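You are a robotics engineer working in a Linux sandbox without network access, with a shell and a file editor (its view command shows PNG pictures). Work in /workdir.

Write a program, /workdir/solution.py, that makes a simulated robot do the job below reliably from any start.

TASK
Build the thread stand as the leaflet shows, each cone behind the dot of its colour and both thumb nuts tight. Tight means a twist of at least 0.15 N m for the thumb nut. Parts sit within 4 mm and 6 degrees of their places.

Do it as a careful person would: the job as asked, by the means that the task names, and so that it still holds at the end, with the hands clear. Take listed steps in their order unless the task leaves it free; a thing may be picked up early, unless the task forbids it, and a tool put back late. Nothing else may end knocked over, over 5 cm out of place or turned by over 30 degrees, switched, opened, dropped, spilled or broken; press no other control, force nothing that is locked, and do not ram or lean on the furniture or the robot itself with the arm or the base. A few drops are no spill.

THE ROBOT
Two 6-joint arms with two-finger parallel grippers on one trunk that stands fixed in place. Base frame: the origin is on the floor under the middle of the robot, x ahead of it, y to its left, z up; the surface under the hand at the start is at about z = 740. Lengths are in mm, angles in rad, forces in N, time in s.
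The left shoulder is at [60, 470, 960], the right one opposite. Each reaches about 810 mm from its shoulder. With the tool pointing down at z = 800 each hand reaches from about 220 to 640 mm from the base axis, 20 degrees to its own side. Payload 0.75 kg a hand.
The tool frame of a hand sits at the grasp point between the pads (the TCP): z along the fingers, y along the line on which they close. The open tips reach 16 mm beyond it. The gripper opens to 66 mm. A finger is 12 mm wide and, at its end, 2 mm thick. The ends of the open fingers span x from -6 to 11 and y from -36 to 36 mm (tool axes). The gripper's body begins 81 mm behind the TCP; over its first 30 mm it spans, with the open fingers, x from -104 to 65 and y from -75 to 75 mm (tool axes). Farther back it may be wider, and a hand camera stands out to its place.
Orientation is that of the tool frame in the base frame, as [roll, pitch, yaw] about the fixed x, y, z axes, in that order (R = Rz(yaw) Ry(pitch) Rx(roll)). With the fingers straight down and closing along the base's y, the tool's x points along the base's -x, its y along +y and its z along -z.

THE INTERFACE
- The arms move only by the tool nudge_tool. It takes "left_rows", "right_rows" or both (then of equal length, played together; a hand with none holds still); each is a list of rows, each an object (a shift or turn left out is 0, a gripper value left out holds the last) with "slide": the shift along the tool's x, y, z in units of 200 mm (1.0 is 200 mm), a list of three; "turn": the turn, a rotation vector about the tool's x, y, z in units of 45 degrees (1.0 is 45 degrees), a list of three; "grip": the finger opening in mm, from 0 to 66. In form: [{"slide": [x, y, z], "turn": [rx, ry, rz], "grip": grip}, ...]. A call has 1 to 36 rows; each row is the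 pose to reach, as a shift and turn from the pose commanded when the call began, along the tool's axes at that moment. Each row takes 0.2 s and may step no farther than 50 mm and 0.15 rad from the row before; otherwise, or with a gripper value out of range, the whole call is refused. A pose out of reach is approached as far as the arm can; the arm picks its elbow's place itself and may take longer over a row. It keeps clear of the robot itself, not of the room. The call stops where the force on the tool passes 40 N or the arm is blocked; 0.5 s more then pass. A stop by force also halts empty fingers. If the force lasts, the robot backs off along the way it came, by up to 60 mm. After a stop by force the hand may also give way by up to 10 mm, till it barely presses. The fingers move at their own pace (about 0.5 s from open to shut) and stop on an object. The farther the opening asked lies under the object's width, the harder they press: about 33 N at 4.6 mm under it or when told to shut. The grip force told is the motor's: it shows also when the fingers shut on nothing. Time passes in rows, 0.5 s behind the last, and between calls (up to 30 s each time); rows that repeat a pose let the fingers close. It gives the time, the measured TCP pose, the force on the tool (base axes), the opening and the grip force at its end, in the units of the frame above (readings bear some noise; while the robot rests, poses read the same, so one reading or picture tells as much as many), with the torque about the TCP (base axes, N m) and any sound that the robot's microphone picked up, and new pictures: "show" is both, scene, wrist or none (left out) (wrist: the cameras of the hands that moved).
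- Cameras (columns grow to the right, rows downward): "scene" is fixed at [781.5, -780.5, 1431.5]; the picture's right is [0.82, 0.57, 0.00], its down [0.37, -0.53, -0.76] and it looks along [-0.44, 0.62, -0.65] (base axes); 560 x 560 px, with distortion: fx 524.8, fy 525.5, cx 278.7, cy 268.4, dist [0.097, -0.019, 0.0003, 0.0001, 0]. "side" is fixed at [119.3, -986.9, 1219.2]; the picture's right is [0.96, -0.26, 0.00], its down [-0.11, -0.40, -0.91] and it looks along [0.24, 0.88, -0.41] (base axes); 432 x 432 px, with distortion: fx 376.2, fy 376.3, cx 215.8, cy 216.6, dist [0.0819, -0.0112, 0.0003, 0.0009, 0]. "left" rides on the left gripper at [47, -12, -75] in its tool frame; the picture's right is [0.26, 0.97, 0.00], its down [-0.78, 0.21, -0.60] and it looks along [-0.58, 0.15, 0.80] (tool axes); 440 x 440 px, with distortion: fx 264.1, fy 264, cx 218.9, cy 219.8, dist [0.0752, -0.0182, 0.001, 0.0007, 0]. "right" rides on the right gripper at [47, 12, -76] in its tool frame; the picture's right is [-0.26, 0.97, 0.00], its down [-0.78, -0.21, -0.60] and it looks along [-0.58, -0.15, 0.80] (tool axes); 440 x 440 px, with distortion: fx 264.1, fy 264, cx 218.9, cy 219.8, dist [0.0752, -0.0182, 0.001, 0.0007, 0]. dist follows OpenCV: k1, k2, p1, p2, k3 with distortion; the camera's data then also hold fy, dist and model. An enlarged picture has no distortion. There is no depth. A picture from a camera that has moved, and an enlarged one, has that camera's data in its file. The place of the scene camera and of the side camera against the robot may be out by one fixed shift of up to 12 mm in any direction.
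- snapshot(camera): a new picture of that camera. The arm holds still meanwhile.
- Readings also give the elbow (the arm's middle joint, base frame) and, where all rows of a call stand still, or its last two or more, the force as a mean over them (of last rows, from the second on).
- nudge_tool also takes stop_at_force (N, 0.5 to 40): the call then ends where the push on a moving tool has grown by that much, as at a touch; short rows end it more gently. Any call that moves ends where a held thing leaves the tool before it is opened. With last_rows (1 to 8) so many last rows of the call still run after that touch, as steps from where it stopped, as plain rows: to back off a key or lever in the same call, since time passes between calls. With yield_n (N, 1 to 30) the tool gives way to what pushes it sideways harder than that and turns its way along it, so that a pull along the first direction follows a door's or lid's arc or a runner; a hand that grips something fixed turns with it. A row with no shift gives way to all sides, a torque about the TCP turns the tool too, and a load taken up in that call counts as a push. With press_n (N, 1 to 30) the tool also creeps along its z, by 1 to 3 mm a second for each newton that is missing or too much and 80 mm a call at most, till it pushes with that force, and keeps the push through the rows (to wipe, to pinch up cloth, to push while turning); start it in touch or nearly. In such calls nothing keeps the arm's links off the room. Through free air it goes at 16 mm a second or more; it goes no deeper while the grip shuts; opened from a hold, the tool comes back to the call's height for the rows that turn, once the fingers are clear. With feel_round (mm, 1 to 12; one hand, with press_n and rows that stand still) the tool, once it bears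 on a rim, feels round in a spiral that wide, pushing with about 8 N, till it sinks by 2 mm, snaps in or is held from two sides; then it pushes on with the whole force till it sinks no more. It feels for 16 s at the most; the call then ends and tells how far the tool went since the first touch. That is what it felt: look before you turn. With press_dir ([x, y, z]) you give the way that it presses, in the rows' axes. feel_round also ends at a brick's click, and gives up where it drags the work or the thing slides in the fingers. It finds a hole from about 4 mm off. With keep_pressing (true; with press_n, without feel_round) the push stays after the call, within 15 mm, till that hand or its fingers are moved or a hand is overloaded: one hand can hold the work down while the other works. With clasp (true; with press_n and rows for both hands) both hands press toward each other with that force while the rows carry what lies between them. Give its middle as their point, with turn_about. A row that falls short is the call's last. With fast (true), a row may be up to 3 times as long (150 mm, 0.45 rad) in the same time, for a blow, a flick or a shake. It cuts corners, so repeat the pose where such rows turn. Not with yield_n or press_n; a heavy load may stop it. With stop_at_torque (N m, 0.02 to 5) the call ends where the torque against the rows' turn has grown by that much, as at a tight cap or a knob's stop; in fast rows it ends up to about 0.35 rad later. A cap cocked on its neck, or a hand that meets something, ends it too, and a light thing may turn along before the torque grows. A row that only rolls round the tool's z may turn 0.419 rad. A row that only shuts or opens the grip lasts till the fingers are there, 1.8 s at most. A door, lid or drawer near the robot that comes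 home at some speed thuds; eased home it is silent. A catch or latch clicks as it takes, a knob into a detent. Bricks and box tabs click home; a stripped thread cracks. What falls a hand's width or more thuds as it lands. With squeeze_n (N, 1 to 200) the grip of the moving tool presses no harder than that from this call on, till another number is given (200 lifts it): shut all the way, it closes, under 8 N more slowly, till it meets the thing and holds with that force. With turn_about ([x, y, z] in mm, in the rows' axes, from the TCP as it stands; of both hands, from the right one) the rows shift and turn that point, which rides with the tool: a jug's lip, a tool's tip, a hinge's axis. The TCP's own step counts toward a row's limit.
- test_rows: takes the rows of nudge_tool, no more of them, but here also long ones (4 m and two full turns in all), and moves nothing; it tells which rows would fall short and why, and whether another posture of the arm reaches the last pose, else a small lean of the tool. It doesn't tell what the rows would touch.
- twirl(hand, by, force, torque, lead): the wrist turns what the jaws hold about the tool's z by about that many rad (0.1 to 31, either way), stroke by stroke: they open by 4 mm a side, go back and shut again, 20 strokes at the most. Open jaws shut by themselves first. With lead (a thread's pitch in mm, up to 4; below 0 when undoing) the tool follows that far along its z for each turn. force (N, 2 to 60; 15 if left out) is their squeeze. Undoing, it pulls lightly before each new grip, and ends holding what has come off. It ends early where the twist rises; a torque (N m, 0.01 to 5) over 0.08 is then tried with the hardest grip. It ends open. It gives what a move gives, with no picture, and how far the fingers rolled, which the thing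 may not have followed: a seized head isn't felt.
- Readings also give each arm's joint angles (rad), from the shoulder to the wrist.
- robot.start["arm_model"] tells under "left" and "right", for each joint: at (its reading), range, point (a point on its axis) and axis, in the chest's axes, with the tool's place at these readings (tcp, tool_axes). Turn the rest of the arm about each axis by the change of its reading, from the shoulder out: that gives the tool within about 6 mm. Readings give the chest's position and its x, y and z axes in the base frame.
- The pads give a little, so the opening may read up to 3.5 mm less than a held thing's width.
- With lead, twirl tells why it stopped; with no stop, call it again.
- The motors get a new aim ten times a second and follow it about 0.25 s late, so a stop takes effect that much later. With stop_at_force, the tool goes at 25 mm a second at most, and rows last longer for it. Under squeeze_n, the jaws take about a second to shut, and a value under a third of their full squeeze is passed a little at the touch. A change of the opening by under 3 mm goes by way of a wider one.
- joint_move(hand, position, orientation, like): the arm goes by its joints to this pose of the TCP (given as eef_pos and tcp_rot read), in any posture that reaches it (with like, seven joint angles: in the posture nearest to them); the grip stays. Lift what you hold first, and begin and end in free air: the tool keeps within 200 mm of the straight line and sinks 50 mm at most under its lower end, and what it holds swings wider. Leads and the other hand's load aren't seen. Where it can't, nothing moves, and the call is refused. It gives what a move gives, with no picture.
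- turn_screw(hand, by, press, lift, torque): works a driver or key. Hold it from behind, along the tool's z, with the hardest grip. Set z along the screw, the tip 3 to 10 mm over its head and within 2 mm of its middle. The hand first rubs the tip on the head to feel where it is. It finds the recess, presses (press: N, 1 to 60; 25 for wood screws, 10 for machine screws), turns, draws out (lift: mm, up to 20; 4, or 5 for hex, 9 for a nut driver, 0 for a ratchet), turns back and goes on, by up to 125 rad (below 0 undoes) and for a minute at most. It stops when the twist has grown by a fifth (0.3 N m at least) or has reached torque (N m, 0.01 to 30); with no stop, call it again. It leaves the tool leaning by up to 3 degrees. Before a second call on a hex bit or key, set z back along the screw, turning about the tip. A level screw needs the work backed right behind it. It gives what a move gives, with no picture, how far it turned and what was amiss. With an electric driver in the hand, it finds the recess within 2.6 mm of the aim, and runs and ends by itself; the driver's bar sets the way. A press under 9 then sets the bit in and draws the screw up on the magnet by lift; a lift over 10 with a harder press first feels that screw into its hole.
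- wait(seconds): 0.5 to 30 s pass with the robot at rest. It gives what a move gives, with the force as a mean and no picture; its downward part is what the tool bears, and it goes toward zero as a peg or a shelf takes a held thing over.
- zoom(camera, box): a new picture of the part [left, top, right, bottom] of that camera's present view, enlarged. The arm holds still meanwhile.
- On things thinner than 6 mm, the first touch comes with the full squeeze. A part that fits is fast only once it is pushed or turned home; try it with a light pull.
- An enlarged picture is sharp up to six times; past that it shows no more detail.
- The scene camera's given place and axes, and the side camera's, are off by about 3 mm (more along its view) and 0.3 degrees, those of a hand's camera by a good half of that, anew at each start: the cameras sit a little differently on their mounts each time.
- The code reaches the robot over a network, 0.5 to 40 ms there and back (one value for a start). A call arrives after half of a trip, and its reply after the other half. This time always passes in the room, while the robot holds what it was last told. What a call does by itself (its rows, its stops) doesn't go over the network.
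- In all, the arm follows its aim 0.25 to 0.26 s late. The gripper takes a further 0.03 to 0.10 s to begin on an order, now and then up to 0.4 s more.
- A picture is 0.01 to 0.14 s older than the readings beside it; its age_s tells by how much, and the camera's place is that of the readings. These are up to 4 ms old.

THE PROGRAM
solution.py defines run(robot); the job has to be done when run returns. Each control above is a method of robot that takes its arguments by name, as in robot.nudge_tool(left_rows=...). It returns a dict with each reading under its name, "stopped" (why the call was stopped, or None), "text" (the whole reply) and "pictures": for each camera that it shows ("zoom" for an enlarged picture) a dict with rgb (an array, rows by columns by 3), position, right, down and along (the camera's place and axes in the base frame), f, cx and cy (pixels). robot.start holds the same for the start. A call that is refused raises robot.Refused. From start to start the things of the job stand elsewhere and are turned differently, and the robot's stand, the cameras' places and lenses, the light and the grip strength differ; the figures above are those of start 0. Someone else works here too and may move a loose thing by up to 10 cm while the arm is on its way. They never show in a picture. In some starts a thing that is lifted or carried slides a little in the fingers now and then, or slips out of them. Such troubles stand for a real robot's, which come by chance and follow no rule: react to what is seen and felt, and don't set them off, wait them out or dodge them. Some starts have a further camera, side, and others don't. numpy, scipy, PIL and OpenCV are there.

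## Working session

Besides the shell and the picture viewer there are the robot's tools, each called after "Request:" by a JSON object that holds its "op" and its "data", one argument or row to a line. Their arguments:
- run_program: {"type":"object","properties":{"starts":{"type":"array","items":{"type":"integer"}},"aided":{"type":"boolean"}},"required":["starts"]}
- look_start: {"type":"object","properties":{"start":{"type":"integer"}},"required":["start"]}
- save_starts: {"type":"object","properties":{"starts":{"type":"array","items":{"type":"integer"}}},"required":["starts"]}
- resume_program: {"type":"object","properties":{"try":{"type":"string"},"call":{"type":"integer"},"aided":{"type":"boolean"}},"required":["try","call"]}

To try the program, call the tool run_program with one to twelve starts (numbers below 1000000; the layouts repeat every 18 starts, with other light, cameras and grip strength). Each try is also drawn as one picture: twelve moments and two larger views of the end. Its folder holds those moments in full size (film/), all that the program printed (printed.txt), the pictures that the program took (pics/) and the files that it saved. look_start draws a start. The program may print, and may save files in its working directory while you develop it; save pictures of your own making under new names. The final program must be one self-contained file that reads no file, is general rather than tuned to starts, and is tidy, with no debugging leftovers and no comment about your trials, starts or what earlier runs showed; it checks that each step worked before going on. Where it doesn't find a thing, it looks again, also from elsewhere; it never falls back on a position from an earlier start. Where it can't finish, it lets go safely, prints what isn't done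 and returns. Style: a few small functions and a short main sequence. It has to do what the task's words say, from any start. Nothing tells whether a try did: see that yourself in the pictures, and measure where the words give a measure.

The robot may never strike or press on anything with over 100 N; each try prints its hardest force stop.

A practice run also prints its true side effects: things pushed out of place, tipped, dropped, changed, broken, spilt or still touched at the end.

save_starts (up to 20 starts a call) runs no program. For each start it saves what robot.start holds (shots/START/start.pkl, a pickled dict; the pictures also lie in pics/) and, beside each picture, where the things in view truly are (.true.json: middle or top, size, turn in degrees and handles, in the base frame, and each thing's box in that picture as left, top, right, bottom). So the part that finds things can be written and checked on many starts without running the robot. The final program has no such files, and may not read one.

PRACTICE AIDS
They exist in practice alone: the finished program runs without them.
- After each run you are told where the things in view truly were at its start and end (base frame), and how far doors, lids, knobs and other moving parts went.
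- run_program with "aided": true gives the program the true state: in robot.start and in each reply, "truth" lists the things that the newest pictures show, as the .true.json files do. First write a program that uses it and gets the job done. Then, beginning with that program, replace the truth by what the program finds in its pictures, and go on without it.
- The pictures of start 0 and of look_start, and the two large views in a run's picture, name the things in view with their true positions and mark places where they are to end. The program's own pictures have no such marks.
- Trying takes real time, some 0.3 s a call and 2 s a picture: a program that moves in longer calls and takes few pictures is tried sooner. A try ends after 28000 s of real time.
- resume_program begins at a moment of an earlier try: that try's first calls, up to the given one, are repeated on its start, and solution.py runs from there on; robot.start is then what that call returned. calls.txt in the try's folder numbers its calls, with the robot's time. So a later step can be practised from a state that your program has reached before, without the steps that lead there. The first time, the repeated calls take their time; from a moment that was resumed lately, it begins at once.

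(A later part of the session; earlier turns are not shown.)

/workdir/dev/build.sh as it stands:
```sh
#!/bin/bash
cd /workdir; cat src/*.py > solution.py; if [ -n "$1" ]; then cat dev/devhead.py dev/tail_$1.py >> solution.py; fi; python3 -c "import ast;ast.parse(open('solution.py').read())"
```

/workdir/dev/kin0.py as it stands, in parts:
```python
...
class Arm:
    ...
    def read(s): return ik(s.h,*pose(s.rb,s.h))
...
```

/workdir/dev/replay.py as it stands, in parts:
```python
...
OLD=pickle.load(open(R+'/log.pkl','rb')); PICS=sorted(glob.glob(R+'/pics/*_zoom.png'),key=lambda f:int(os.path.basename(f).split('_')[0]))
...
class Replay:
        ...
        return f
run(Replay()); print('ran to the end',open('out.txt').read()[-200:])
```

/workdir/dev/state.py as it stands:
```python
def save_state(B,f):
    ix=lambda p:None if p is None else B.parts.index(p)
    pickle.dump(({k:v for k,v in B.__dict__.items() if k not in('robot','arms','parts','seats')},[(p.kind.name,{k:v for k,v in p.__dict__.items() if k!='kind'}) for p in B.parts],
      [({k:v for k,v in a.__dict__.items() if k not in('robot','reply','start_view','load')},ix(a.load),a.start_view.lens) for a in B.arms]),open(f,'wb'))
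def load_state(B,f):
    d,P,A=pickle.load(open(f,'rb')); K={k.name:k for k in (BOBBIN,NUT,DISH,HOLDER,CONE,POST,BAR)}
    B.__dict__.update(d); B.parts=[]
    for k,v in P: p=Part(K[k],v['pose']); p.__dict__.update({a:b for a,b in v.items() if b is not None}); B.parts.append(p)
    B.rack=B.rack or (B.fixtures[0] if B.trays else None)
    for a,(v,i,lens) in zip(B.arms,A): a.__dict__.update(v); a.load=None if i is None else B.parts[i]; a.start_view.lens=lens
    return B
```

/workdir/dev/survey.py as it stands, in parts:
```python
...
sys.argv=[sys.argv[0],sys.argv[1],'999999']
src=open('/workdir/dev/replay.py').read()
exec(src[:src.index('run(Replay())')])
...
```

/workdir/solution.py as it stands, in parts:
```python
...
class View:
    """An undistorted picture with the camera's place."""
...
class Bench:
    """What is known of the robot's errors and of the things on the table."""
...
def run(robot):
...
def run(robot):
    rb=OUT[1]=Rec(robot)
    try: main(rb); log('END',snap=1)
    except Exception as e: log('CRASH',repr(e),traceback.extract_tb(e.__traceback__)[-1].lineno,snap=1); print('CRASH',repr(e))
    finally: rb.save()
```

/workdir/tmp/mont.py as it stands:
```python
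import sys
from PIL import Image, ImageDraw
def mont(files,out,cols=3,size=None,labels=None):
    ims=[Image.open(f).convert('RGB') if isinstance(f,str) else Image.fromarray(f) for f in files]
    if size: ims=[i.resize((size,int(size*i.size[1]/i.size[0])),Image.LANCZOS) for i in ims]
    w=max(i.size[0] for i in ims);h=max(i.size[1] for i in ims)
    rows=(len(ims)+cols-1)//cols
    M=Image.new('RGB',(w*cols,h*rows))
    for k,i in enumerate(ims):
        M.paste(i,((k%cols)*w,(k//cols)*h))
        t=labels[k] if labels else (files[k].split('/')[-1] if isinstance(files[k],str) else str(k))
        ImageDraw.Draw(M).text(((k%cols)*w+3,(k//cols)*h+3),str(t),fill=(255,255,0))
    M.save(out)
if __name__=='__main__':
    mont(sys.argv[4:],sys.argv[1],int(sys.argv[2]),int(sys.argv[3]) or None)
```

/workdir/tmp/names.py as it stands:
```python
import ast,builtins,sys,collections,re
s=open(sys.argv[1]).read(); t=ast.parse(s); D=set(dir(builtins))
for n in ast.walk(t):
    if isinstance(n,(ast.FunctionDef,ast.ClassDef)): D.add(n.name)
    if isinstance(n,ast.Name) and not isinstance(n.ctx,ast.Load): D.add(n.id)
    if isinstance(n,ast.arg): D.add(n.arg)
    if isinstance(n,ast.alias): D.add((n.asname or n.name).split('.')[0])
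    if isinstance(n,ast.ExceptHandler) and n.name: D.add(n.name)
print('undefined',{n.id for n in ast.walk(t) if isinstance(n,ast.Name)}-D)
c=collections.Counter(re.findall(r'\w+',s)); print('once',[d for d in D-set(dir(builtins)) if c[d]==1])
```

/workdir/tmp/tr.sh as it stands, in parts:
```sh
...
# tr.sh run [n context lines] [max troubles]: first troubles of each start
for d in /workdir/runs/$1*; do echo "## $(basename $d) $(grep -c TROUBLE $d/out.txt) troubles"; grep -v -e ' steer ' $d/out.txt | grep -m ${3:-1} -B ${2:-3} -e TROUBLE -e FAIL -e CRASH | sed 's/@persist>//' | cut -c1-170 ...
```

```bash
cd /workdir && cat > tmp/margins.py <<'E'
import glob,re,sys,numpy as np
from collections import defaultdict
SH=defaultdict(list); TR=defaultdict(list); room=[]; P=[]; home=defaultdict(list)
for f in sorted(sum((glob.glob(f'runs/{p}*/out.txt') for p in sys.argv[1:]),[])):
    n=f[14:-8]; seat=''; cur=None; grip=0; L=[l.split()+[''] for l in open(f)]
    for i,w in enumerate(L):
        if w[2]=='===': seat=w[4]; TR[seat].append([0,n])
        if w[2]=='engage': TR[seat][-1][0]+=1
        if w[2]=='home': home[seat].append((float(w[3]),n))
        if w[2]=='travel' and float(w[3])<4: room.append((float(w[3]),n,seat,w[0]))
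        if w[2]=='measure':
            k=4 if w[4] in('left','right') else 5; held=any(x[2]=='hold' for x in L[i+1:i+3]) and L[i+1][2] in('hold','swung')
            SH[w[3]+'*'*held].append((float(w[k+1]),n,w[0]))
        if w[2]=='stroke': grip=float(w[6])
        if w[2]=='proof':
            if L[i-1][2]!='proof': P.append([n,grip,float(w[3]),[]])
            P[-1][3].append(float(w[4]))
        if w[2]=='rise' and abs(float(w[3]))>1.5: print('rise',n,w[3])
for k,v in TR.items(): print(k,'tries',[tuple(x) for x in v if x[0]>1+(k=='guide')],'home',max(home[k]) if home[k] else '')
for k,v in SH.items(): print(k,len(v),np.median([x[0] for x in v]),' '.join('%.2f@%s/%s'%x for x in sorted(v)[:4]))
print('room',sorted(room)[:8])
print('proof',[(p[0],p[1],p[2],max(p[3]),len(p[3])) for p in sorted(P,key=lambda p:max(p[3])-p[2])[:12]],len(P))
E
python3 tmp/margins.py 029 031
```

```text
rise 136 2.32
rise 141 -2.13
bobbin tries [] home (0.09, '105')
dish tries [(3, '95')] home (1.03, '139')
holder tries [(3, '134')] home (1.87, '101')
cone tries [] home (1.05, '101')
post tries [(4, '101'), (2, '98'), (2, '131'), (2, '139')] home (2.54, '98')
guide tries [] home (2.2, '140')
thumb tries [(6, '135')] home (29.24, '135')
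bobbin 97 0.88 0.00@134/144 0.00@134/145 0.50@137/167 0.50@90/164
bobbin* 129 0.86 0.53@132/175 0.54@95/154 0.60@135/158 0.61@104/176
dish 384 0.93 0.00@131/305 0.01@131/306 0.08@105/271 0.14@105/272
dish* 517 0.9 0.47@141/242 0.50@134/339 0.51@138/295 0.51@140/337
holder 298 0.9 0.27@94/370 0.32@94/369 0.74@133/390 0.74@92/357
holder* 398 0.86 0.58@95/392 0.61@136/385 0.61@90/377 0.62@141/369
cone 308 0.83 0.07@101/417 0.08@95/458 0.09@101/418 0.17@95/459
cone* 405 0.82 0.62@97/558 0.64@131/617 0.65@92/542 0.65@93/499
rack 146 0.98 0.34@130/585 0.47@139/636 0.49@90/567 0.52@123/610
post* 253 0.79 0.58@94/668 0.64@132/601 0.65@101/742 0.66@104/799
post 194 0.79 0.57@95/757 0.60@131/927 0.63@107/652 0.64@132/650
socket 54 0.69 0.51@123/616 0.53@137/588 0.55@94/728 0.56@139/642
foot 54 0.885 0.57@131/736 0.61@131/751 0.64@141/533 0.67@101/703
guide 148 0.82 0.60@140/734 0.65@141/626 0.68@105/795 0.70@123/676
guide* 194 0.77 0.65@90/627 0.67@92/678 0.67@97/708 0.68@101/783
thumb 710 0.66 0.15@135/790 0.16@135/931 0.17@135/929 0.18@135/792
thumb* 273 0.76 0.54@135/729 0.54@139/747 0.57@135/717 0.61@135/916
stud 52 0.89 0.00@135/721 0.00@135/737 0.00@135/752 0.00@135/766
room []
proof [('94', 23.8, 0.05, 0.13, 14), ('90', 32.0, 0.07, 0.26, 14), ('101', 25.2, 0.08, 0.31, 14), ('92', 23.3, -0.0, 0.23, 14), ('123', 33.0, 0.01, 0.25, 4), ('93', 21.8, -0.02, 0.22, 14), ('141', 22.7, -0.0, 0.24, 10), ('97', 23.1, 0.02, 0.26, 13), ('130', 25.6, 0.03, 0.27, 2), ('137', 33.1, 0.04, 0.28, 14), ('132', 33.1, 0.04, 0.29, 11), ('101', 25.6, 0.01, 0.26, 11)] 47
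```

```bash
cd /workdir && cat > dev/surveys.py <<'E'
# usage: surveys.py run -> sv/RUN_k.pkl (views by file name, truth) + sv/RUN_k.state for every look_around after the first
import sys
sys.argv=[sys.argv[0],sys.argv[1],'999999']
src=open('/workdir/dev/replay.py').read()
exec(src[:src.index('run(Replay())')])
LASTF=[None]; rgb0=rgb
def rgb(f): LASTF[0]=f; return rgb0(f)
vi=View.__init__
def vi2(s,p): vi(s,p); s.file=LASTF[0]
View.__init__=vi2
NN=[0]; WIDE=[None]; nb=Bench.note_bar; nr=Bench.note_round_parts; RP=Replay()
def pack(V): return [dict(v.__dict__,image=None,covered=cv2.imencode('.png',v.covered)[1]) for v in V]
def nb2(s,v): WIDE[0]=v; nb(s,v)
def nr2(s,v):
    T={}
    for e in OLD[max(RP.i-92,0):RP.i+1]:
        for t in e[2].get('truth') or []: T[(t['name'],*t['centre'])]=t
    f='/workdir/sv/%s_%04d'%(sys.argv[1].replace('start',''),RP.i)
    pickle.dump((pack(WIDE[0]),pack(v),list(T.values())),open(f+'.pkl','wb')); save_state(s,f+'.state'); nr(s,v)
Bench.note_bar=nb2; Bench.note_round_parts=nr2
run(RP)
E
mkdir -p sv; df -h /workdir | tail -1; (ls -d runs/030* runs/031_start13[34] | xargs -n1 basename | nohup xargs -P2 -n1 python3 dev/surveys.py > tmp/surveys.log 2>&1 &) ; dev/build.sh f && python3 tmp/names.py solution.py; rm -rf tmp/src032; cp -r src tmp/src032; sleep 60; ls sv; cat tmp/surveys.log
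```

```text
/dev/vda        252G   18G   64G  22% /
undefined set()
once ['__post_init__', '__getattr__', 'WHICH']
030_108_0135.pkl
030_108_0135.state
030_108_0243.pkl
030_108_0243.state
030_108_0522.pkl
030_108_0522.state
030_109_0135.pkl
030_109_0135.state
030_109_0295.pkl
030_109_0295.state
```

Request:
{"op": "run_program", "data": {
  "starts": [142,143,144,145,146,147,151,152,153,155,157,171]
}}

```text
start 142: the program ran to its end; ended at 1523 s after 1152 calls; force stops 0; side effects: none; picture: runs/032_start142/film.png
truly, at the start (base frame, mm): thread stand base middle [411.0, 8.0, 790.0], turned -93.0 degrees; cone dish middle [398.0, -529.0, 749.0], turned 167.0 degrees; cone holder middle [318.0, 337.0, 766.0], turned 63.0 degrees; yellow overlock cone middle [478.0, 368.0, 802.0], turned 87.0 degrees; cone dish middle [252.0, -263.0, 755.0], turned -90.0 degrees; cone holder middle [263.0, 528.0, 760.0], turned 103.0 degrees; green overlock cone middle [489.0, 271.0, 802.0], turned -89.0 degrees; cone dish middle [349.0, -373.0, 755.0], turned -90.0 degrees; cone holder middle [390.0, 492.0, 760.0], turned 145.0 degrees; red overlock cone middle [400.0, 380.0, 802.0], turned -89.0 degrees; cone dish middle [349.0, -263.0, 755.0], turned -90.0 degrees; cone holder middle [586.0, 392.0, 760.0], turned -172.0 degrees; blue overlock cone middle [401.0, 270.0, 802.0], turned -89.0 degrees; thread guide bar middle [235.0, 10.0, 764.0], turned -84.0 degrees; square post middle [478.0, -268.0, 856.0], turned -90.0 degrees; square post middle [478.0, -368.0, 856.0], turned -90.0 degrees
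truly, at the end (base frame, mm): thread stand base middle [411.0, 8.0, 790.0], turned -93.0 degrees; cone dish middle [416.0, -101.0, 765.0], turned -131.0 degrees; cone holder middle [416.0, -101.0, 794.0], turned -69.0 degrees; yellow overlock cone middle [429.0, 117.0, 815.0], turned 59.0 degrees; cone dish middle [424.0, 44.0, 765.0], turned 112.0 degrees; cone holder middle [428.0, 117.0, 794.0], turned 49.0 degrees; green overlock cone middle [424.0, 44.0, 815.0], turned -103.0 degrees; cone dish middle [420.0, -29.0, 765.0], turned -53.0 degrees; cone holder middle [423.0, 45.0, 794.0], turned 95.0 degrees; red overlock cone middle [421.0, -28.0, 815.0], turned 87.0 degrees; cone dish middle [427.0, 117.0, 765.0], turned -38.0 degrees; cone holder middle [420.0, -28.0, 794.0], turned 172.0 degrees; blue overlock cone middle [416.0, -102.0, 815.0], turned -129.0 degrees; thread guide bar middle [421.0, 9.0, 961.0], turned -93.0 degrees; square post middle [430.0, 168.0, 866.0], turned -6.0 degrees; square post middle [413.0, -152.0, 867.0], turned -6.0 degrees
The thread stand is built.

start 143: the program ran to its end; ended at 1007 s after 1005 calls; force stops 0; side effects: none; picture: runs/032_start143/film.png
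truly, at the start (base frame, mm): thread stand base middle [447.0, 116.0, 790.0], turned -106.0 degrees; cone dish middle [302.0, -273.0, 755.0], turned -90.0 degrees; cone holder middle [288.0, 383.0, 766.0], turned -90.0 degrees; yellow overlock cone middle [528.0, 493.0, 802.0], turned -90.0 degrees; cone dish middle [302.0, -163.0, 755.0], turned -90.0 degrees; cone holder middle [348.0, 498.0, 766.0], turned 43.0 degrees; green overlock cone middle [528.0, 383.0, 802.0], turned -90.0 degrees; cone dish middle [456.0, -413.0, 749.0], turned 54.0 degrees; cone holder middle [357.0, 405.0, 766.0], turned -28.0 degrees; red overlock cone middle [427.0, 483.0, 802.0], turned -88.0 degrees; cone dish middle [685.0, -267.0, 749.0], turned 94.0 degrees; cone holder middle [446.0, 630.0, 760.0], turned 107.0 degrees; blue overlock cone middle [440.0, 383.0, 802.0], turned -90.0 degrees; thread guide bar middle [274.0, 119.0, 764.0], turned -86.0 degrees; square post middle [528.0, -168.0, 856.0], turned -90.0 degrees; square post middle [528.0, -268.0, 856.0], turned -90.0 degrees
truly, at the end (base frame, mm): thread stand base middle [437.0, 107.0, 790.0], turned -108.0 degrees; cone dish middle [460.0, 137.0, 765.0], turned 137.0 degrees; cone holder middle [414.0, -1.0, 794.0], turned 124.0 degrees; yellow overlock cone middle [483.0, 208.0, 815.0], turned -109.0 degrees; cone dish middle [482.0, 208.0, 765.0], turned -17.0 degrees; cone holder middle [460.0, 138.0, 794.0], turned -25.0 degrees; green overlock cone middle [460.0, 138.0, 815.0], turned -108.0 degrees; cone dish middle [414.0, 0.0, 765.0], turned 110.0 degrees; cone holder middle [437.0, 68.0, 794.0], turned -86.0 degrees; red overlock cone middle [438.0, 68.0, 815.0], turned -138.0 degrees; cone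 dish middle [437.0, 68.0, 765.0], turned 93.0 degrees; cone holder middle [482.0, 208.0, 794.0], turned 51.0 degrees; blue overlock cone middle [415.0, -1.0, 815.0], turned -120.0 degrees; thread guide bar middle [448.0, 103.0, 960.0], turned -108.0 degrees; square post middle [498.0, 255.0, 866.0], turned -21.0 degrees; square post middle [398.0, -49.0, 866.0], turned -21.0 degrees
The thread stand is built.

start 144: the program ran to its end; ended at 1332 s after 1212 calls; force stops 0; side effects: none; picture: runs/032_start144/film.png
truly, at the start (base frame, mm): thread stand base middle [381.0, 11.0, 790.0], turned -102.0 degrees; cone dish middle [489.0, -505.0, 749.0], turned 79.0 degrees; cone holder middle [247.0, 303.0, 766.0], turned -91.0 degrees; yellow overlock cone middle [490.0, 394.0, 802.0], turned -112.0 degrees; cone dish middle [252.0, -263.0, 755.0], turned -90.0 degrees; cone holder middle [250.0, 413.0, 766.0], turned -91.0 degrees; green overlock cone middle [487.0, 298.0, 802.0], turned -91.0 degrees; cone dish middle [353.0, -284.0, 755.0], turned 41.0 degrees; cone holder middle [316.0, 272.0, 766.0], turned 66.0 degrees; red overlock cone middle [402.0, 410.0, 802.0], turned -91.0 degrees; cone dish middle [595.0, -387.0, 749.0], turned -104.0 degrees; cone holder middle [321.0, 377.0, 766.0], turned 169.0 degrees; blue overlock cone middle [399.0, 300.0, 802.0], turned -91.0 degrees; thread guide bar middle [215.0, 14.0, 764.0], turned -92.0 degrees; square post middle [478.0, -268.0, 856.0], turned -90.0 degrees; square post middle [478.0, -368.0, 856.0], turned -90.0 degrees
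truly, at the end (base frame, mm): thread stand base middle [381.0, 11.0, 790.0], turned -102.0 degrees; cone dish middle [369.0, -99.0, 765.0], turned 111.0 degrees; cone holder middle [385.0, -27.0, 794.0], turned 13.0 degrees; yellow overlock cone middle [416.0, 114.0, 815.0], turned -141.0 degrees; cone dish middle [399.0, 44.0, 765.0], turned 139.0 degrees; cone holder middle [415.0, 116.0, 794.0], turned -111.0 degrees; green overlock cone middle [398.0, 44.0, 815.0], turned -130.0 degrees; cone dish middle [415.0, 116.0, 765.0], turned 67.0 degrees; cone holder middle [369.0, -99.0, 794.0], turned -129.0 degrees; red overlock cone middle [385.0, -26.0, 815.0], turned -131.0 degrees; cone dish middle [385.0, -27.0, 765.0], turned -62.0 degrees; cone holder middle [399.0, 44.0, 794.0], turned 131.0 degrees; blue overlock cone middle [368.0, -99.0, 815.0], turned 24.0 degrees; thread guide bar middle [390.0, 11.0, 875.0], turned -102.0 degrees; square post middle [503.0, 15.0, 746.0], turned -19.0 degrees; square post middle [307.0, -192.0, 746.0], turned -91.0 degrees
Stopped: the guide bar is not where it was. Not done: guide bar, thumb nut, thumb nut.

start 145: the program ran to its end; ended at 1280 s after 931 calls; force stops 0; side effects: none; picture: runs/032_start145/film.png
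truly, at the start (base frame, mm): thread stand base middle [450.0, 66.0, 790.0], turned -103.0 degrees; cone dish middle [394.0, -446.0, 749.0], turned -61.0 degrees; cone holder middle [308.0, 316.0, 766.0], turned -101.0 degrees; yellow overlock cone middle [532.0, 462.0, 802.0], turned -19.0 degrees; cone dish middle [302.0, -213.0, 755.0], turned -90.0 degrees; cone holder middle [317.0, 424.0, 766.0], turned 102.0 degrees; green overlock cone middle [528.0, 333.0, 802.0], turned -90.0 degrees; cone dish middle [399.0, -323.0, 755.0], turned -90.0 degrees; cone holder middle [647.0, 412.0, 760.0], turned 136.0 degrees; red overlock cone middle [440.0, 443.0, 802.0], turned -90.0 degrees; cone dish middle [737.0, -328.0, 749.0], turned -102.0 degrees; cone holder middle [642.0, 333.0, 760.0], turned -110.0 degrees; blue overlock cone middle [440.0, 333.0, 802.0], turned -90.0 degrees; thread guide bar middle [257.0, 64.0, 764.0], turned -93.0 degrees; square post middle [528.0, -218.0, 856.0], turned -90.0 degrees; square post middle [528.0, -318.0, 856.0], turned -90.0 degrees
truly, at the end (base frame, mm): thread stand base middle [451.0, 66.0, 790.0], turned -103.0 degrees; cone dish middle [438.0, -43.0, 765.0], turned -17.0 degrees; cone holder middle [437.0, -44.0, 794.0], turned 83.0 degrees; yellow overlock cone middle [486.0, 170.0, 815.0], turned -44.0 degrees; cone dish middle [486.0, 170.0, 765.0], turned -44.0 degrees; cone holder middle [469.0, 99.0, 794.0], turned 68.0 degrees; green overlock cone middle [469.0, 98.0, 815.0], turned -113.0 degrees; cone dish middle [470.0, 98.0, 765.0], turned -42.0 degrees; cone holder middle [485.0, 170.0, 794.0], turned 100.0 degrees; red overlock cone middle [455.0, 27.0, 815.0], turned -151.0 degrees; cone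 dish middle [454.0, 27.0, 765.0], turned -52.0 degrees; cone holder middle [453.0, 27.0, 794.0], turned -157.0 degrees; blue overlock cone middle [437.0, -43.0, 815.0], turned -127.0 degrees; thread guide bar middle [462.0, 64.0, 960.0], turned -103.0 degrees; square post middle [497.0, 219.0, 866.0], turned -16.0 degrees; square post middle [426.0, -92.0, 867.0], turned -15.0 degrees
The thread stand is built.

start 146: the program ran to its end; ended at 1395 s after 1135 calls; force stops 0; side effects: none; picture: runs/032_start146/film.png
truly, at the start (base frame, mm): thread stand base middle [452.0, 58.0, 790.0], turned -96.0 degrees; cone dish middle [308.0, -458.0, 749.0], turned 45.0 degrees; cone holder middle [288.0, 333.0, 766.0], turned -90.0 degrees; yellow overlock cone middle [528.0, 443.0, 802.0], turned -90.0 degrees; cone dish middle [641.0, -380.0, 749.0], turned -147.0 degrees; cone holder middle [444.0, 548.0, 760.0], turned 133.0 degrees; green overlock cone middle [528.0, 333.0, 802.0], turned -90.0 degrees; cone dish middle [425.0, -317.0, 755.0], turned 111.0 degrees; cone holder middle [638.0, 348.0, 760.0], turned -1.0 degrees; red overlock cone middle [440.0, 443.0, 802.0], turned -90.0 degrees; cone dish middle [323.0, -241.0, 755.0], turned 87.0 degrees; cone holder middle [360.0, 443.0, 766.0], turned -90.0 degrees; blue overlock cone middle [440.0, 333.0, 802.0], turned -90.0 degrees; thread guide bar middle [278.0, 52.0, 764.0], turned -93.0 degrees; square post middle [528.0, -218.0, 856.0], turned -90.0 degrees; square post middle [528.0, -318.0, 856.0], turned -90.0 degrees
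truly, at the end (base frame, mm): thread stand base middle [452.0, 58.0, 790.0], turned -96.0 degrees; cone dish middle [451.0, -52.0, 765.0], turned 94.0 degrees; cone holder middle [451.0, -52.0, 794.0], turned 169.0 degrees; yellow overlock cone middle [475.0, 165.0, 815.0], turned -125.0 degrees; cone dish middle [459.0, 20.0, 765.0], turned -104.0 degrees; cone holder middle [475.0, 166.0, 794.0], turned 92.0 degrees; green overlock cone middle [468.0, 94.0, 815.0], turned -110.0 degrees; cone dish middle [467.0, 93.0, 765.0], turned 162.0 degrees; cone holder middle [459.0, 21.0, 794.0], turned -29.0 degrees; red overlock cone middle [460.0, 22.0, 815.0], turned -140.0 degrees; cone dish middle [474.0, 165.0, 765.0], turned 96.0 degrees; cone holder middle [467.0, 93.0, 794.0], turned -85.0 degrees; blue overlock cone middle [452.0, -51.0, 815.0], turned 79.0 degrees; thread guide bar middle [462.0, 57.0, 960.0], turned -97.0 degrees; square post middle [481.0, 216.0, 866.0], turned -9.0 degrees; square post middle [445.0, -102.0, 866.0], turned -9.0 degrees
The thread stand is built.

start 147: the program ran to its end; ended at 1364 s after 1017 calls; force stops 0; side effects: none; picture: runs/032_start147/film.png
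truly, at the start (base frame, mm): thread stand base middle [445.0, 44.0, 790.0], turned -91.0 degrees; cone dish middle [302.0, -323.0, 755.0], turned -90.0 degrees; cone holder middle [298.0, 343.0, 766.0], turned -88.0 degrees; yellow overlock cone middle [533.0, 452.0, 802.0], turned -91.0 degrees; cone dish middle [302.0, -213.0, 755.0], turned -90.0 degrees; cone holder middle [294.0, 453.0, 766.0], turned -88.0 degrees; green overlock cone middle [538.0, 353.0, 802.0], turned -88.0 degrees; cone dish middle [399.0, -323.0, 755.0], turned -90.0 degrees; cone holder middle [373.0, 312.0, 766.0], turned 110.0 degrees; red overlock cone middle [445.0, 460.0, 802.0], turned -88.0 degrees; cone dish middle [388.0, -220.0, 755.0], turned 5.0 degrees; cone holder middle [362.0, 437.0, 766.0], turned 140.0 degrees; blue overlock cone middle [450.0, 350.0, 802.0], turned -88.0 degrees; thread guide bar middle [261.0, 71.0, 764.0], turned -96.0 degrees; square post middle [528.0, -218.0, 856.0], turned -90.0 degrees; square post middle [528.0, -318.0, 856.0], turned -90.0 degrees
truly, at the end (base frame, mm): thread stand base middle [445.0, 44.0, 790.0], turned -91.0 degrees; cone dish middle [454.0, -65.0, 765.0], turned -74.0 degrees; cone holder middle [456.0, 7.0, 794.0], turned -55.0 degrees; yellow overlock cone middle [457.0, 153.0, 815.0], turned -136.0 degrees; cone dish middle [456.0, 81.0, 765.0], turned -64.0 degrees; green overlock cone middle [457.0, 79.0, 815.0], turned -119.0 degrees; cone dish middle [456.0, 7.0, 765.0], turned 98.0 degrees; cone holder middle [454.0, -65.0, 794.0], turned -72.0 degrees; red overlock cone middle [457.0, 7.0, 815.0], turned -130.0 degrees; cone dish middle [458.0, 153.0, 765.0], turned 31.0 degrees; cone holder middle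 [457.0, 80.0, 794.0], turned 112.0 degrees; blue overlock cone middle [454.0, -67.0, 815.0], turned 76.0 degrees; thread guide bar middle [457.0, 46.0, 960.0], turned -91.0 degrees; square post middle [458.0, 204.0, 866.0], turned -3.0 degrees; square post middle [454.0, -116.0, 866.0], turned -93.0 degrees; bobbin middle [408.0, 44.0, 761.0], turned 2.0 degrees
The thread stand is built.

start 151: the program ran to its end; ended at 428 s after 575 calls; force stops 0; side effects: none; picture: runs/032_start151/film.png
truly, at the start (base frame, mm): thread stand base middle [449.0, 119.0, 790.0], turned -91.0 degrees; cone dish middle [302.0, -273.0, 755.0], turned -90.0 degrees; cone holder middle [288.0, 388.0, 766.0], turned -92.0 degrees; yellow overlock cone middle [531.0, 491.0, 802.0], turned -92.0 degrees; cone dish middle [711.0, -213.0, 749.0], turned -8.0 degrees; cone holder middle [291.0, 498.0, 766.0], turned -92.0 degrees; green overlock cone middle [528.0, 381.0, 802.0], turned -92.0 degrees; cone dish middle [346.0, -425.0, 749.0], turned -94.0 degrees; cone holder middle [360.0, 386.0, 766.0], turned -92.0 degrees; red overlock cone middle [443.0, 494.0, 802.0], turned -92.0 degrees; cone dish middle [399.0, -163.0, 755.0], turned -90.0 degrees; cone holder middle [464.0, 578.0, 760.0], turned 43.0 degrees; blue overlock cone middle [440.0, 384.0, 802.0], turned -92.0 degrees; thread guide bar middle [284.0, 98.0, 764.0], turned -89.0 degrees; square post middle [528.0, -168.0, 856.0], turned -90.0 degrees; square post middle [528.0, -268.0, 856.0], turned -90.0 degrees
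truly, at the end (base frame, mm): thread stand base middle [449.0, 119.0, 790.0], turned -91.0 degrees; cone dish middle [302.0, -273.0, 755.0], turned -90.0 degrees; cone holder middle [288.0, 388.0, 766.0], turned -92.0 degrees; yellow overlock cone middle [531.0, 491.0, 802.0], turned -92.0 degrees; cone dish middle [711.0, -213.0, 749.0], turned -8.0 degrees; cone holder middle [291.0, 498.0, 766.0], turned -92.0 degrees; green overlock cone middle [528.0, 381.0, 802.0], turned -92.0 degrees; cone dish middle [346.0, -425.0, 749.0], turned -94.0 degrees; cone holder middle [360.0, 386.0, 766.0], turned -92.0 degrees; red overlock cone middle [443.0, 494.0, 802.0], turned -92.0 degrees; cone dish middle [399.0, -163.0, 755.0], turned -90.0 degrees; cone holder middle [464.0, 578.0, 760.0], turned 43.0 degrees; blue overlock cone middle [440.0, 384.0, 802.0], turned -92.0 degrees; thread guide bar middle [284.0, 98.0, 764.0], turned -89.0 degrees; square post middle [528.0, -168.0, 856.0], turned -90.0 degrees; square post middle [528.0, -268.0, 856.0], turned -90.0 degrees
Stopped: no bobbin was found. Not done: bobbin, dish, dish, dish, dish, holder, holder, holder, holder, cone, cone, cone, cone, post, post, guide bar, thumb nut, thumb nut.

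start 152: the program ran to its end; ended at 1321 s after 923 calls; force stops 0; side effects: none; picture: runs/032_start152/film.png
truly, at the start (base frame, mm): thread stand base middle [470.0, 2.0, 790.0], turned -95.0 degrees; cone dish middle [352.0, -373.0, 755.0], turned -90.0 degrees; cone holder middle [345.0, 283.0, 766.0], turned -89.0 degrees; yellow overlock cone middle [584.0, 396.0, 802.0], turned -89.0 degrees; cone dish middle [454.0, -254.0, 755.0], turned -62.0 degrees; cone holder middle [695.0, 263.0, 760.0], turned -77.0 degrees; green overlock cone middle [585.0, 286.0, 802.0], turned -89.0 degrees; cone dish middle [783.0, -420.0, 749.0], turned 156.0 degrees; cone holder middle [417.0, 283.0, 766.0], turned -89.0 degrees; red overlock cone middle [479.0, 417.0, 802.0], turned 65.0 degrees; cone dish middle [470.0, -357.0, 755.0], turned 109.0 degrees; cone holder middle [394.0, 424.0, 766.0], turned -46.0 degrees; blue overlock cone middle [497.0, 285.0, 802.0], turned -89.0 degrees; thread guide bar middle [324.0, -1.0, 764.0], turned -84.0 degrees; square post middle [578.0, -268.0, 856.0], turned -90.0 degrees; square post middle [578.0, -368.0, 856.0], turned -90.0 degrees
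truly, at the end (base frame, mm): thread stand base middle [470.0, 2.0, 790.0], turned -95.0 degrees; cone dish middle [478.0, -36.0, 765.0], turned -70.0 degrees; cone holder middle [478.0, -36.0, 794.0], turned 109.0 degrees; yellow overlock cone middle [492.0, 109.0, 815.0], turned -108.0 degrees; cone dish middle [491.0, 109.0, 765.0], turned -66.0 degrees; cone holder middle [484.0, 37.0, 794.0], turned -73.0 degrees; green overlock cone middle [484.0, 37.0, 815.0], turned 102.0 degrees; cone dish middle [471.0, -108.0, 765.0], turned -86.0 degrees; cone holder middle [470.0, -108.0, 794.0], turned -116.0 degrees; red overlock cone middle [477.0, -35.0, 815.0], turned 174.0 degrees; cone dish middle [484.0, 37.0, 765.0], turned -141.0 degrees; cone holder middle [492.0, 109.0, 794.0], turned -43.0 degrees; blue overlock cone middle [470.0, -110.0, 815.0], turned 131.0 degrees; thread guide bar middle [481.0, 0.0, 960.0], turned -95.0 degrees; square post middle [496.0, 160.0, 866.0], turned -8.0 degrees; square post middle [466.0, -159.0, 866.0], turned -98.0 degrees
The thread stand is built.

start 153: the program ran to its end; ended at 972 s after 905 calls; force stops 0; side effects: none; picture: runs/032_start153/film.png
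truly, at the start (base frame, mm): thread stand base middle [375.0, 3.0, 790.0], turned 99.0 degrees; cone dish middle [316.0, -381.0, 755.0], turned -42.0 degrees; cone holder middle [238.0, 283.0, 766.0], turned -90.0 degrees; yellow overlock cone middle [478.0, 393.0, 802.0], turned -90.0 degrees; cone dish middle [252.0, -263.0, 755.0], turned -90.0 degrees; cone holder middle [316.0, 395.0, 766.0], turned -177.0 degrees; green overlock cone middle [478.0, 283.0, 802.0], turned -90.0 degrees; cone dish middle [609.0, -438.0, 749.0], turned 112.0 degrees; cone holder middle [400.0, 486.0, 760.0], turned -112.0 degrees; red overlock cone middle [390.0, 393.0, 802.0], turned -90.0 degrees; cone dish middle [349.0, -263.0, 755.0], turned -90.0 degrees; cone holder middle [576.0, 364.0, 760.0], turned -175.0 degrees; blue overlock cone middle [390.0, 283.0, 802.0], turned -90.0 degrees; thread guide bar middle [229.0, 20.0, 764.0], turned -87.0 degrees; square post middle [478.0, -268.0, 856.0], turned -90.0 degrees; square post middle [478.0, -368.0, 856.0], turned -90.0 degrees
truly, at the end (base frame, mm): thread stand base middle [375.0, 3.0, 790.0], turned 99.0 degrees; cone dish middle [371.0, -35.0, 765.0], turned 27.0 degrees; cone holder middle [383.0, -107.0, 794.0], turned 47.0 degrees; yellow overlock cone middle [382.0, -106.0, 815.0], turned 27.0 degrees; cone dish middle [358.0, 37.0, 765.0], turned 55.0 degrees; cone holder middle [371.0, -35.0, 794.0], turned 109.0 degrees; green overlock cone middle [372.0, -35.0, 815.0], turned -126.0 degrees; cone dish middle [383.0, -107.0, 765.0], turned 164.0 degrees; cone holder middle [347.0, 109.0, 794.0], turned 151.0 degrees; red overlock cone middle [360.0, 37.0, 815.0], turned -128.0 degrees; cone dish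 middle [347.0, 110.0, 765.0], turned 149.0 degrees; cone holder middle [359.0, 37.0, 794.0], turned 153.0 degrees; blue overlock cone middle [348.0, 108.0, 815.0], turned -110.0 degrees; thread guide bar middle [366.0, 2.0, 960.0], turned -81.0 degrees; square post middle [339.0, 159.0, 866.0], turned -83.0 degrees; square post middle [391.0, -156.0, 866.0], turned -82.0 degrees
The thread stand is built.

start 155: the program ran to its end; ended at 1219 s after 874 calls; force stops 0; side effects: none; picture: runs/032_start155/film.png
truly, at the start (base frame, mm): thread stand base middle [388.0, 56.0, 790.0], turned -95.0 degrees; cone dish middle [345.0, -314.0, 755.0], turned 33.0 degrees; cone holder middle [245.0, 340.0, 766.0], turned -91.0 degrees; yellow overlock cone middle [486.0, 448.0, 802.0], turned -91.0 degrees; cone dish middle [252.0, -213.0, 755.0], turned -90.0 degrees; cone holder middle [246.0, 450.0, 766.0], turned -91.0 degrees; green overlock cone middle [485.0, 338.0, 802.0], turned -91.0 degrees; cone dish middle [589.0, -248.0, 749.0], turned 113.0 degrees; cone holder middle [317.0, 340.0, 766.0], turned -91.0 degrees; red overlock cone middle [398.0, 449.0, 802.0], turned -91.0 degrees; cone dish middle [349.0, -213.0, 755.0], turned -90.0 degrees; cone holder middle [436.0, 545.0, 760.0], turned -119.0 degrees; blue overlock cone middle [397.0, 339.0, 802.0], turned -91.0 degrees; thread guide bar middle [255.0, 56.0, 764.0], turned -95.0 degrees; square post middle [478.0, -218.0, 856.0], turned -90.0 degrees; square post middle [478.0, -318.0, 856.0], turned -90.0 degrees
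truly, at the end (base frame, mm): thread stand base middle [388.0, 56.0, 790.0], turned -95.0 degrees; cone dish middle [391.0, -54.0, 765.0], turned 57.0 degrees; cone holder middle [397.0, 19.0, 794.0], turned -102.0 degrees; yellow overlock cone middle [410.0, 164.0, 815.0], turned -128.0 degrees; cone dish middle [402.0, 91.0, 765.0], turned -157.0 degrees; cone holder middle [403.0, 92.0, 794.0], turned -131.0 degrees; green overlock cone middle [404.0, 91.0, 815.0], turned -128.0 degrees; cone dish middle [397.0, 19.0, 765.0], turned 165.0 degrees; cone holder middle [391.0, -54.0, 794.0], turned -116.0 degrees; red overlock cone middle [397.0, 18.0, 815.0], turned -142.0 degrees; cone dish middle [408.0, 164.0, 765.0], turned -104.0 degrees; cone holder middle [409.0, 165.0, 794.0], turned 172.0 degrees; blue overlock cone middle [392.0, -54.0, 815.0], turned 71.0 degrees; thread guide bar middle [399.0, 55.0, 960.0], turned -95.0 degrees; square post middle [412.0, 215.0, 866.0], turned -6.0 degrees; square post middle [386.0, -104.0, 866.0], turned -7.0 degrees
The thread stand is built.

start 157: the program ran to its end; ended at 1421 s after 1055 calls; force stops 0; side effects: none; picture: runs/032_start157/film.png
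truly, at the start (base frame, mm): thread stand base middle [388.0, 68.0, 790.0], turned -91.0 degrees; cone dish middle [331.0, -442.0, 749.0], turned -140.0 degrees; cone holder middle [238.0, 333.0, 766.0], turned -90.0 degrees; yellow overlock cone middle [478.0, 443.0, 802.0], turned -90.0 degrees; cone dish middle [252.0, -213.0, 755.0], turned -90.0 degrees; cone holder middle [308.0, 329.0, 766.0], turned -171.0 degrees; green overlock cone middle [486.0, 350.0, 802.0], turned 1.0 degrees; cone dish middle [317.0, -306.0, 755.0], turned -70.0 degrees; cone holder middle [570.0, 450.0, 760.0], turned 105.0 degrees; red overlock cone middle [387.0, 470.0, 802.0], turned 134.0 degrees; cone dish middle [645.0, -197.0, 749.0], turned 118.0 degrees; cone holder middle [318.0, 592.0, 760.0], turned 6.0 degrees; blue overlock cone middle [390.0, 333.0, 802.0], turned -90.0 degrees; thread guide bar middle [282.0, 53.0, 764.0], turned -90.0 degrees; square post middle [478.0, -218.0, 856.0], turned -90.0 degrees; square post middle [478.0, -318.0, 856.0], turned -90.0 degrees
truly, at the end (base frame, mm): thread stand base middle [388.0, 68.0, 790.0], turned -91.0 degrees; cone dish middle [397.0, -42.0, 765.0], turned -97.0 degrees; yellow overlock cone middle [402.0, 176.0, 815.0], turned -127.0 degrees; cone dish middle [401.0, 177.0, 765.0], turned -111.0 degrees; cone holder middle [397.0, -41.0, 794.0], turned 127.0 degrees; green overlock cone middle [400.0, 105.0, 815.0], turned -31.0 degrees; cone dish middle [398.0, 31.0, 765.0], turned -57.0 degrees; cone holder middle [400.0, 104.0, 794.0], turned 66.0 degrees; red overlock cone middle [399.0, 32.0, 815.0], turned 71.0 degrees; cone dish middle [399.0, 104.0, 765.0], turned 133.0 degrees; cone holder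 middle [401.0, 177.0, 794.0], turned -6.0 degrees; blue overlock cone middle [398.0, -40.0, 815.0], turned 101.0 degrees; thread guide bar middle [398.0, 66.0, 960.0], turned -91.0 degrees; square post middle [401.0, 228.0, 866.0], turned -4.0 degrees; square post middle [396.0, -92.0, 866.0], turned -4.0 degrees; bobbin middle [351.0, 69.0, 761.0], turned -132.0 degrees
The thread stand is built.

start 171: the program ran to its end; ended at 1278 s after 927 calls; force stops 0; side effects: none; picture: runs/032_start171/film.png
truly, at the start (base frame, mm): thread stand base middle [375.0, 3.0, 790.0], turned 99.0 degrees; cone dish middle [316.0, -381.0, 755.0], turned -42.0 degrees; cone holder middle [238.0, 283.0, 766.0], turned -90.0 degrees; yellow overlock cone middle [478.0, 393.0, 802.0], turned -90.0 degrees; cone dish middle [252.0, -263.0, 755.0], turned -90.0 degrees; cone holder middle [316.0, 395.0, 766.0], turned -177.0 degrees; green overlock cone middle [478.0, 283.0, 802.0], turned -90.0 degrees; cone dish middle [609.0, -438.0, 749.0], turned 112.0 degrees; cone holder middle [400.0, 486.0, 760.0], turned -112.0 degrees; red overlock cone middle [390.0, 393.0, 802.0], turned -90.0 degrees; cone dish middle [349.0, -263.0, 755.0], turned -90.0 degrees; cone holder middle [576.0, 364.0, 760.0], turned -175.0 degrees; blue overlock cone middle [390.0, 283.0, 802.0], turned -90.0 degrees; thread guide bar middle [229.0, 20.0, 764.0], turned -87.0 degrees; square post middle [478.0, -268.0, 856.0], turned -90.0 degrees; square post middle [478.0, -368.0, 856.0], turned -90.0 degrees
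truly, at the end (base frame, mm): thread stand base middle [375.0, 3.0, 790.0], turned 99.0 degrees; cone dish middle [370.0, -35.0, 765.0], turned 26.0 degrees; cone holder middle [382.0, -106.0, 794.0], turned 45.0 degrees; yellow overlock cone middle [382.0, -105.0, 815.0], turned 22.0 degrees; cone dish middle [359.0, 37.0, 765.0], turned 54.0 degrees; cone holder middle [370.0, -35.0, 794.0], turned 137.0 degrees; green overlock cone middle [370.0, -35.0, 815.0], turned -123.0 degrees; cone dish middle [382.0, -106.0, 765.0], turned 165.0 degrees; cone holder middle [347.0, 109.0, 794.0], turned -133.0 degrees; red overlock cone middle [359.0, 36.0, 815.0], turned -128.0 degrees; cone dish middle [347.0, 109.0, 765.0], turned 147.0 degrees; cone holder middle [359.0, 37.0, 794.0], turned 151.0 degrees; blue overlock cone middle [348.0, 108.0, 815.0], turned -109.0 degrees; thread guide bar middle [365.0, 2.0, 960.0], turned -81.0 degrees; square post middle [338.0, 159.0, 866.0], turned -83.0 degrees; square post middle [391.0, -156.0, 866.0], turned -82.0 degrees
The thread stand is built.
```

```bash
cd /workdir; pgrep -fc surveys.py; ls sv/*.pkl | wc -l; cat tmp/surveys.log | tail -3; grep -E "TROUBLE|FAIL|CRASH" runs/032*/out.txt | sed 's/runs.032_start//; s/out.txt://; s/@persist>//' | cut -c1-150; awk '/seat guide/{f=1} f' runs/032_start144/out.txt | grep -v -e ' cross ' -e ' hold ' | head -60 | cut -c1-120; python3 tmp/margins.py 032 | grep -E "tries|rise|stud|proof|room"
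```

```text
0
25
The thread stand is built.
xargs: python3: terminated by signal 9
Stopped: the post cannot be passed from hand to hand. Not done: post, guide bar, thumb nut, thumb nut.
142/312 389s TROUBLE stopped in row 5 (left hand): the held thing left the tool; the commanded pose is now the measured one fit_on>fetch>pick>glide>fo
142/533 672s TROUBLE stopped in row 7 (left hand): the held thing left the tool; the commanded pose is now the measured one fit_on>sight_seat>carry>tr
143/445 432s TROUBLE the cone is not where it was fit_on>fetch>pick>grasp>reach_for>sight_grip
144/355 445s TROUBLE stopped in row 5 (left hand): the held thing left the tool; the commanded pose is now the measured one fit_on>fetch>pick>glide>fo
144/742 938s TROUBLE a part has slipped out of the fingers fit_bar>check_hold
144/892 1081s TROUBLE the guide bar does not sit in its place fit_bar>leave
144/997 1161s TROUBLE the guide bar is not where it was fit_bar>lift_bar>pick>grasp>reach_for>sight_grip
144/1098 1241s TROUBLE the guide bar is not where it was fit_bar>lift_bar>pick>grasp>reach_for>sight_grip
144/1199 1320s TROUBLE the guide bar is not where it was fit_bar>lift_bar>pick>grasp>reach_for>sight_grip
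144/1199 1320s FAIL the guide bar is not where it was
146/453 561s TROUBLE the cone is not in the fingers as it should be fit_on>fetch>pick>check_hold
146/588 704s TROUBLE stopped in row 5 (left hand): the held thing left the tool; the commanded pose is now the measured one fit_on>fetch>pick>glide>fo
147/139 128s TROUBLE the bobbin is not where it was fit_on>fetch>pick>grasp>reach_for>sight_grip
151/176 157s TROUBLE the fingers missed the bobbin fit_on>fetch>pick>grasp
151/276 196s TROUBLE no bobbin was found fit_on>fetch>choose
151/372 262s TROUBLE no bobbin was found fit_on>fetch>choose
151/468 328s TROUBLE no bobbin was found fit_on>fetch>choose
151/564 393s TROUBLE no bobbin was found fit_on>fetch>choose
151/564 393s FAIL no bobbin was found
157/698 940s TROUBLE the fingers missed the thumb nut start_nut>fetch>pick>grasp
171/358 471s TROUBLE the holder is not where it was fit_on>fetch>pick>grasp>reach_for>sight_grip
690 873s === seat guide bar [ 0. 11. 216.]
690 873s plan right [20 5 7] 41.43
691 876s plan left [-20 25 7] 25.94
694 882s measure guide bar right 0.78 229 [1. 0.2 1.3] 5.25
695 884s steer [-1.6 0. -0.7]
696 884s measure guide bar right 0.72 226 [ 0.5 0.1 -0.4] 2.95
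698 887s steer [0.9 0.4 0.9]
699 887s measure guide bar left 0.84 240 [3. 3.6 0.6] 3.22
700 889s steer [-0.7 -1.4 0.4]
701 889s measure guide bar left 0.76 208 [-2.1 -1. -2.8] 7.75
703 892s steer [-2.4 -0.1 -2.7]
704 893s steer [-2.4 0.8 -2.6]
705 894s steer [-2.3 1.1 -2.4]
706 896s steer [-2.3 1.1 -2.4]
707 897s steer [-2.3 1.1 -2. ]
708 898s steer [-2.1 1.2 -2. ]
709 899s gap 20.20 21.60
710 899s measure guide bar right 0.76 198 [ 0.6 -0.7 0.4] 2.69
711 899s measure guide bar left 0.75 169 [1.3 0.5 1.8] 2.37
713 901s measure guide bar right 0.82 212 [-0.9 0.5 -1.6] 2.65
714 901s measure guide bar left 0.75 183 [-0.8 -0.7 0.2] 1.99
717 910s measure guide bar right 0.70 185 [ 2. -0.3 0.1] 2.61
718 910s measure guide bar left 0.68 164 [-1.9 0. 1. ] 1.80
719 910s measure post right 0.85 69 [-0.9 1.9 -0.1] 0.20
720 910s measure post left 0.80 107 [-1.3 -0.5 -0.1] 0.56
721 913s steer [ 1.2 -1.6 1.4]
722 914s steer [ 0.5 -2.2 -1.2]
723 915s steer [-0.2 0. 0.1]
724 916s steer [0.1 0.1 2.3]
725 918s engage [ -0.4 0.8 -10.5] 0.90 0.80 3.20
726 919s steer [1.4 0.9 2.7]
727 920s steer [1.6 1.5 1. ]
728 922s steer [ 1.2 1.2 -3.3]
729 923s steer [ 1.3 1.6 -1.1]
730 924s steer [ 0.9 2. -0.6]
731 926s steer [ 0.4 1.2 -0.9]
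732 927s steer [1.2 0.8 2. ]
733 928s steer [ 0.9 0.4 -0.3]
734 929s steer [1. 0.9 0.7]
735 930s steer [ 1.1 0.9 -0.5]
736 931s steer [0.9 0.8 0.2]
737 932s steer [1. 0.7 0.3]
738 934s engage [-0.6 1.5 -5.2] 8.40 -6.70 14.40
739 935s down 17.93 -6.20 -3.90 6.50
740 935s measure guide bar right 0.50 108 [-0.1 4.6 0.2] 4.20
741 935s measure guide bar left 0.56 96 [-2.9 1.4 -6.5] 5.06
741 935s home 13.06 2.00
742 938s TROUBLE a part has slipped out of the fingers @persist>fit_bar>check_hold
751 949s locate right 0.72 108
842 1002s bar 0.76 [343. 142.2 760. ]
842 1002s guide bar thumb nut thumb nut
842 1002s plan right [ 0 15 7] 4.89
842 1002s plan left [ 0 25 7] 4.61
846 1028s measure guide bar right 0.78 204 [ 4. 1.3 -3.7] 5.15
847 1030s steer [-1.7 -1.6 0.7]
848 1030s measure guide bar right 0.78 203 [ 1.2 -0.4 -1. ] 9.37
850 1033s steer [-1.6 -0.1 -5. ]
851 1034s steer [-1.5 -0.2 -4.9]
852 1035s steer [-1.2 -0.4 -4.7]
853 1036s steer [-1.6 -1.1 -4.6]
rise 143 4.59
bobbin tries [(3, '146')] home (0.09, '146')
dish tries [] home (0.53, '157')
holder tries [(2, '155')] home (1.11, '155')
cone tries [(2, '153')] home (2.38, '145')
post tries [(2, '153')] home (1.92, '145')
guide tries [(4, '144')] home (13.06, '144')
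thumb tries [(2, '157')] home 
stud 20 0.89 0.67@153/690 0.68@153/801 0.68@155/672 0.71@171/725
room []
proof [('142', 21.1, 0.0, 0.24, 14), ('155', 32.7, 0.01, 0.25, 10), ('146', 32.8, -0.01, 0.23, 7), ('157', 32.9, 0.03, 0.27, 14), ('152', 24.6, 0.04, 0.29, 5), ('153', 32.7, 0.03, 0.28, 2), ('157', 33.0, 0.03, 0.28, 4), ('171', 32.7, 0.03, 0.28, 2), ('142', 21.5, -0.01, 0.25, 3), ('143', 32.7, 0.05, 0.31, 3), ('147', 22.0, -0.01, 0.25, 11), ('147', 22.1, 0.05, 0.31, 3)] 20
```

```bash
cd /workdir && python3 tmp/mont.py tmp/o.jpg 3 440 $(ls runs/032_start144/t0*.jpg | head -2) $(ls runs/032_start151/t0*.jpg | head -1); timeout 400 python3 dev/surveys.py 032_start151; ls sv/032_151*pkl
```

```text
sv/032_151_0135.pkl
sv/032_151_0276.pkl
sv/032_151_0372.pkl
sv/032_151_0468.pkl
sv/032_151_0564.pkl
```

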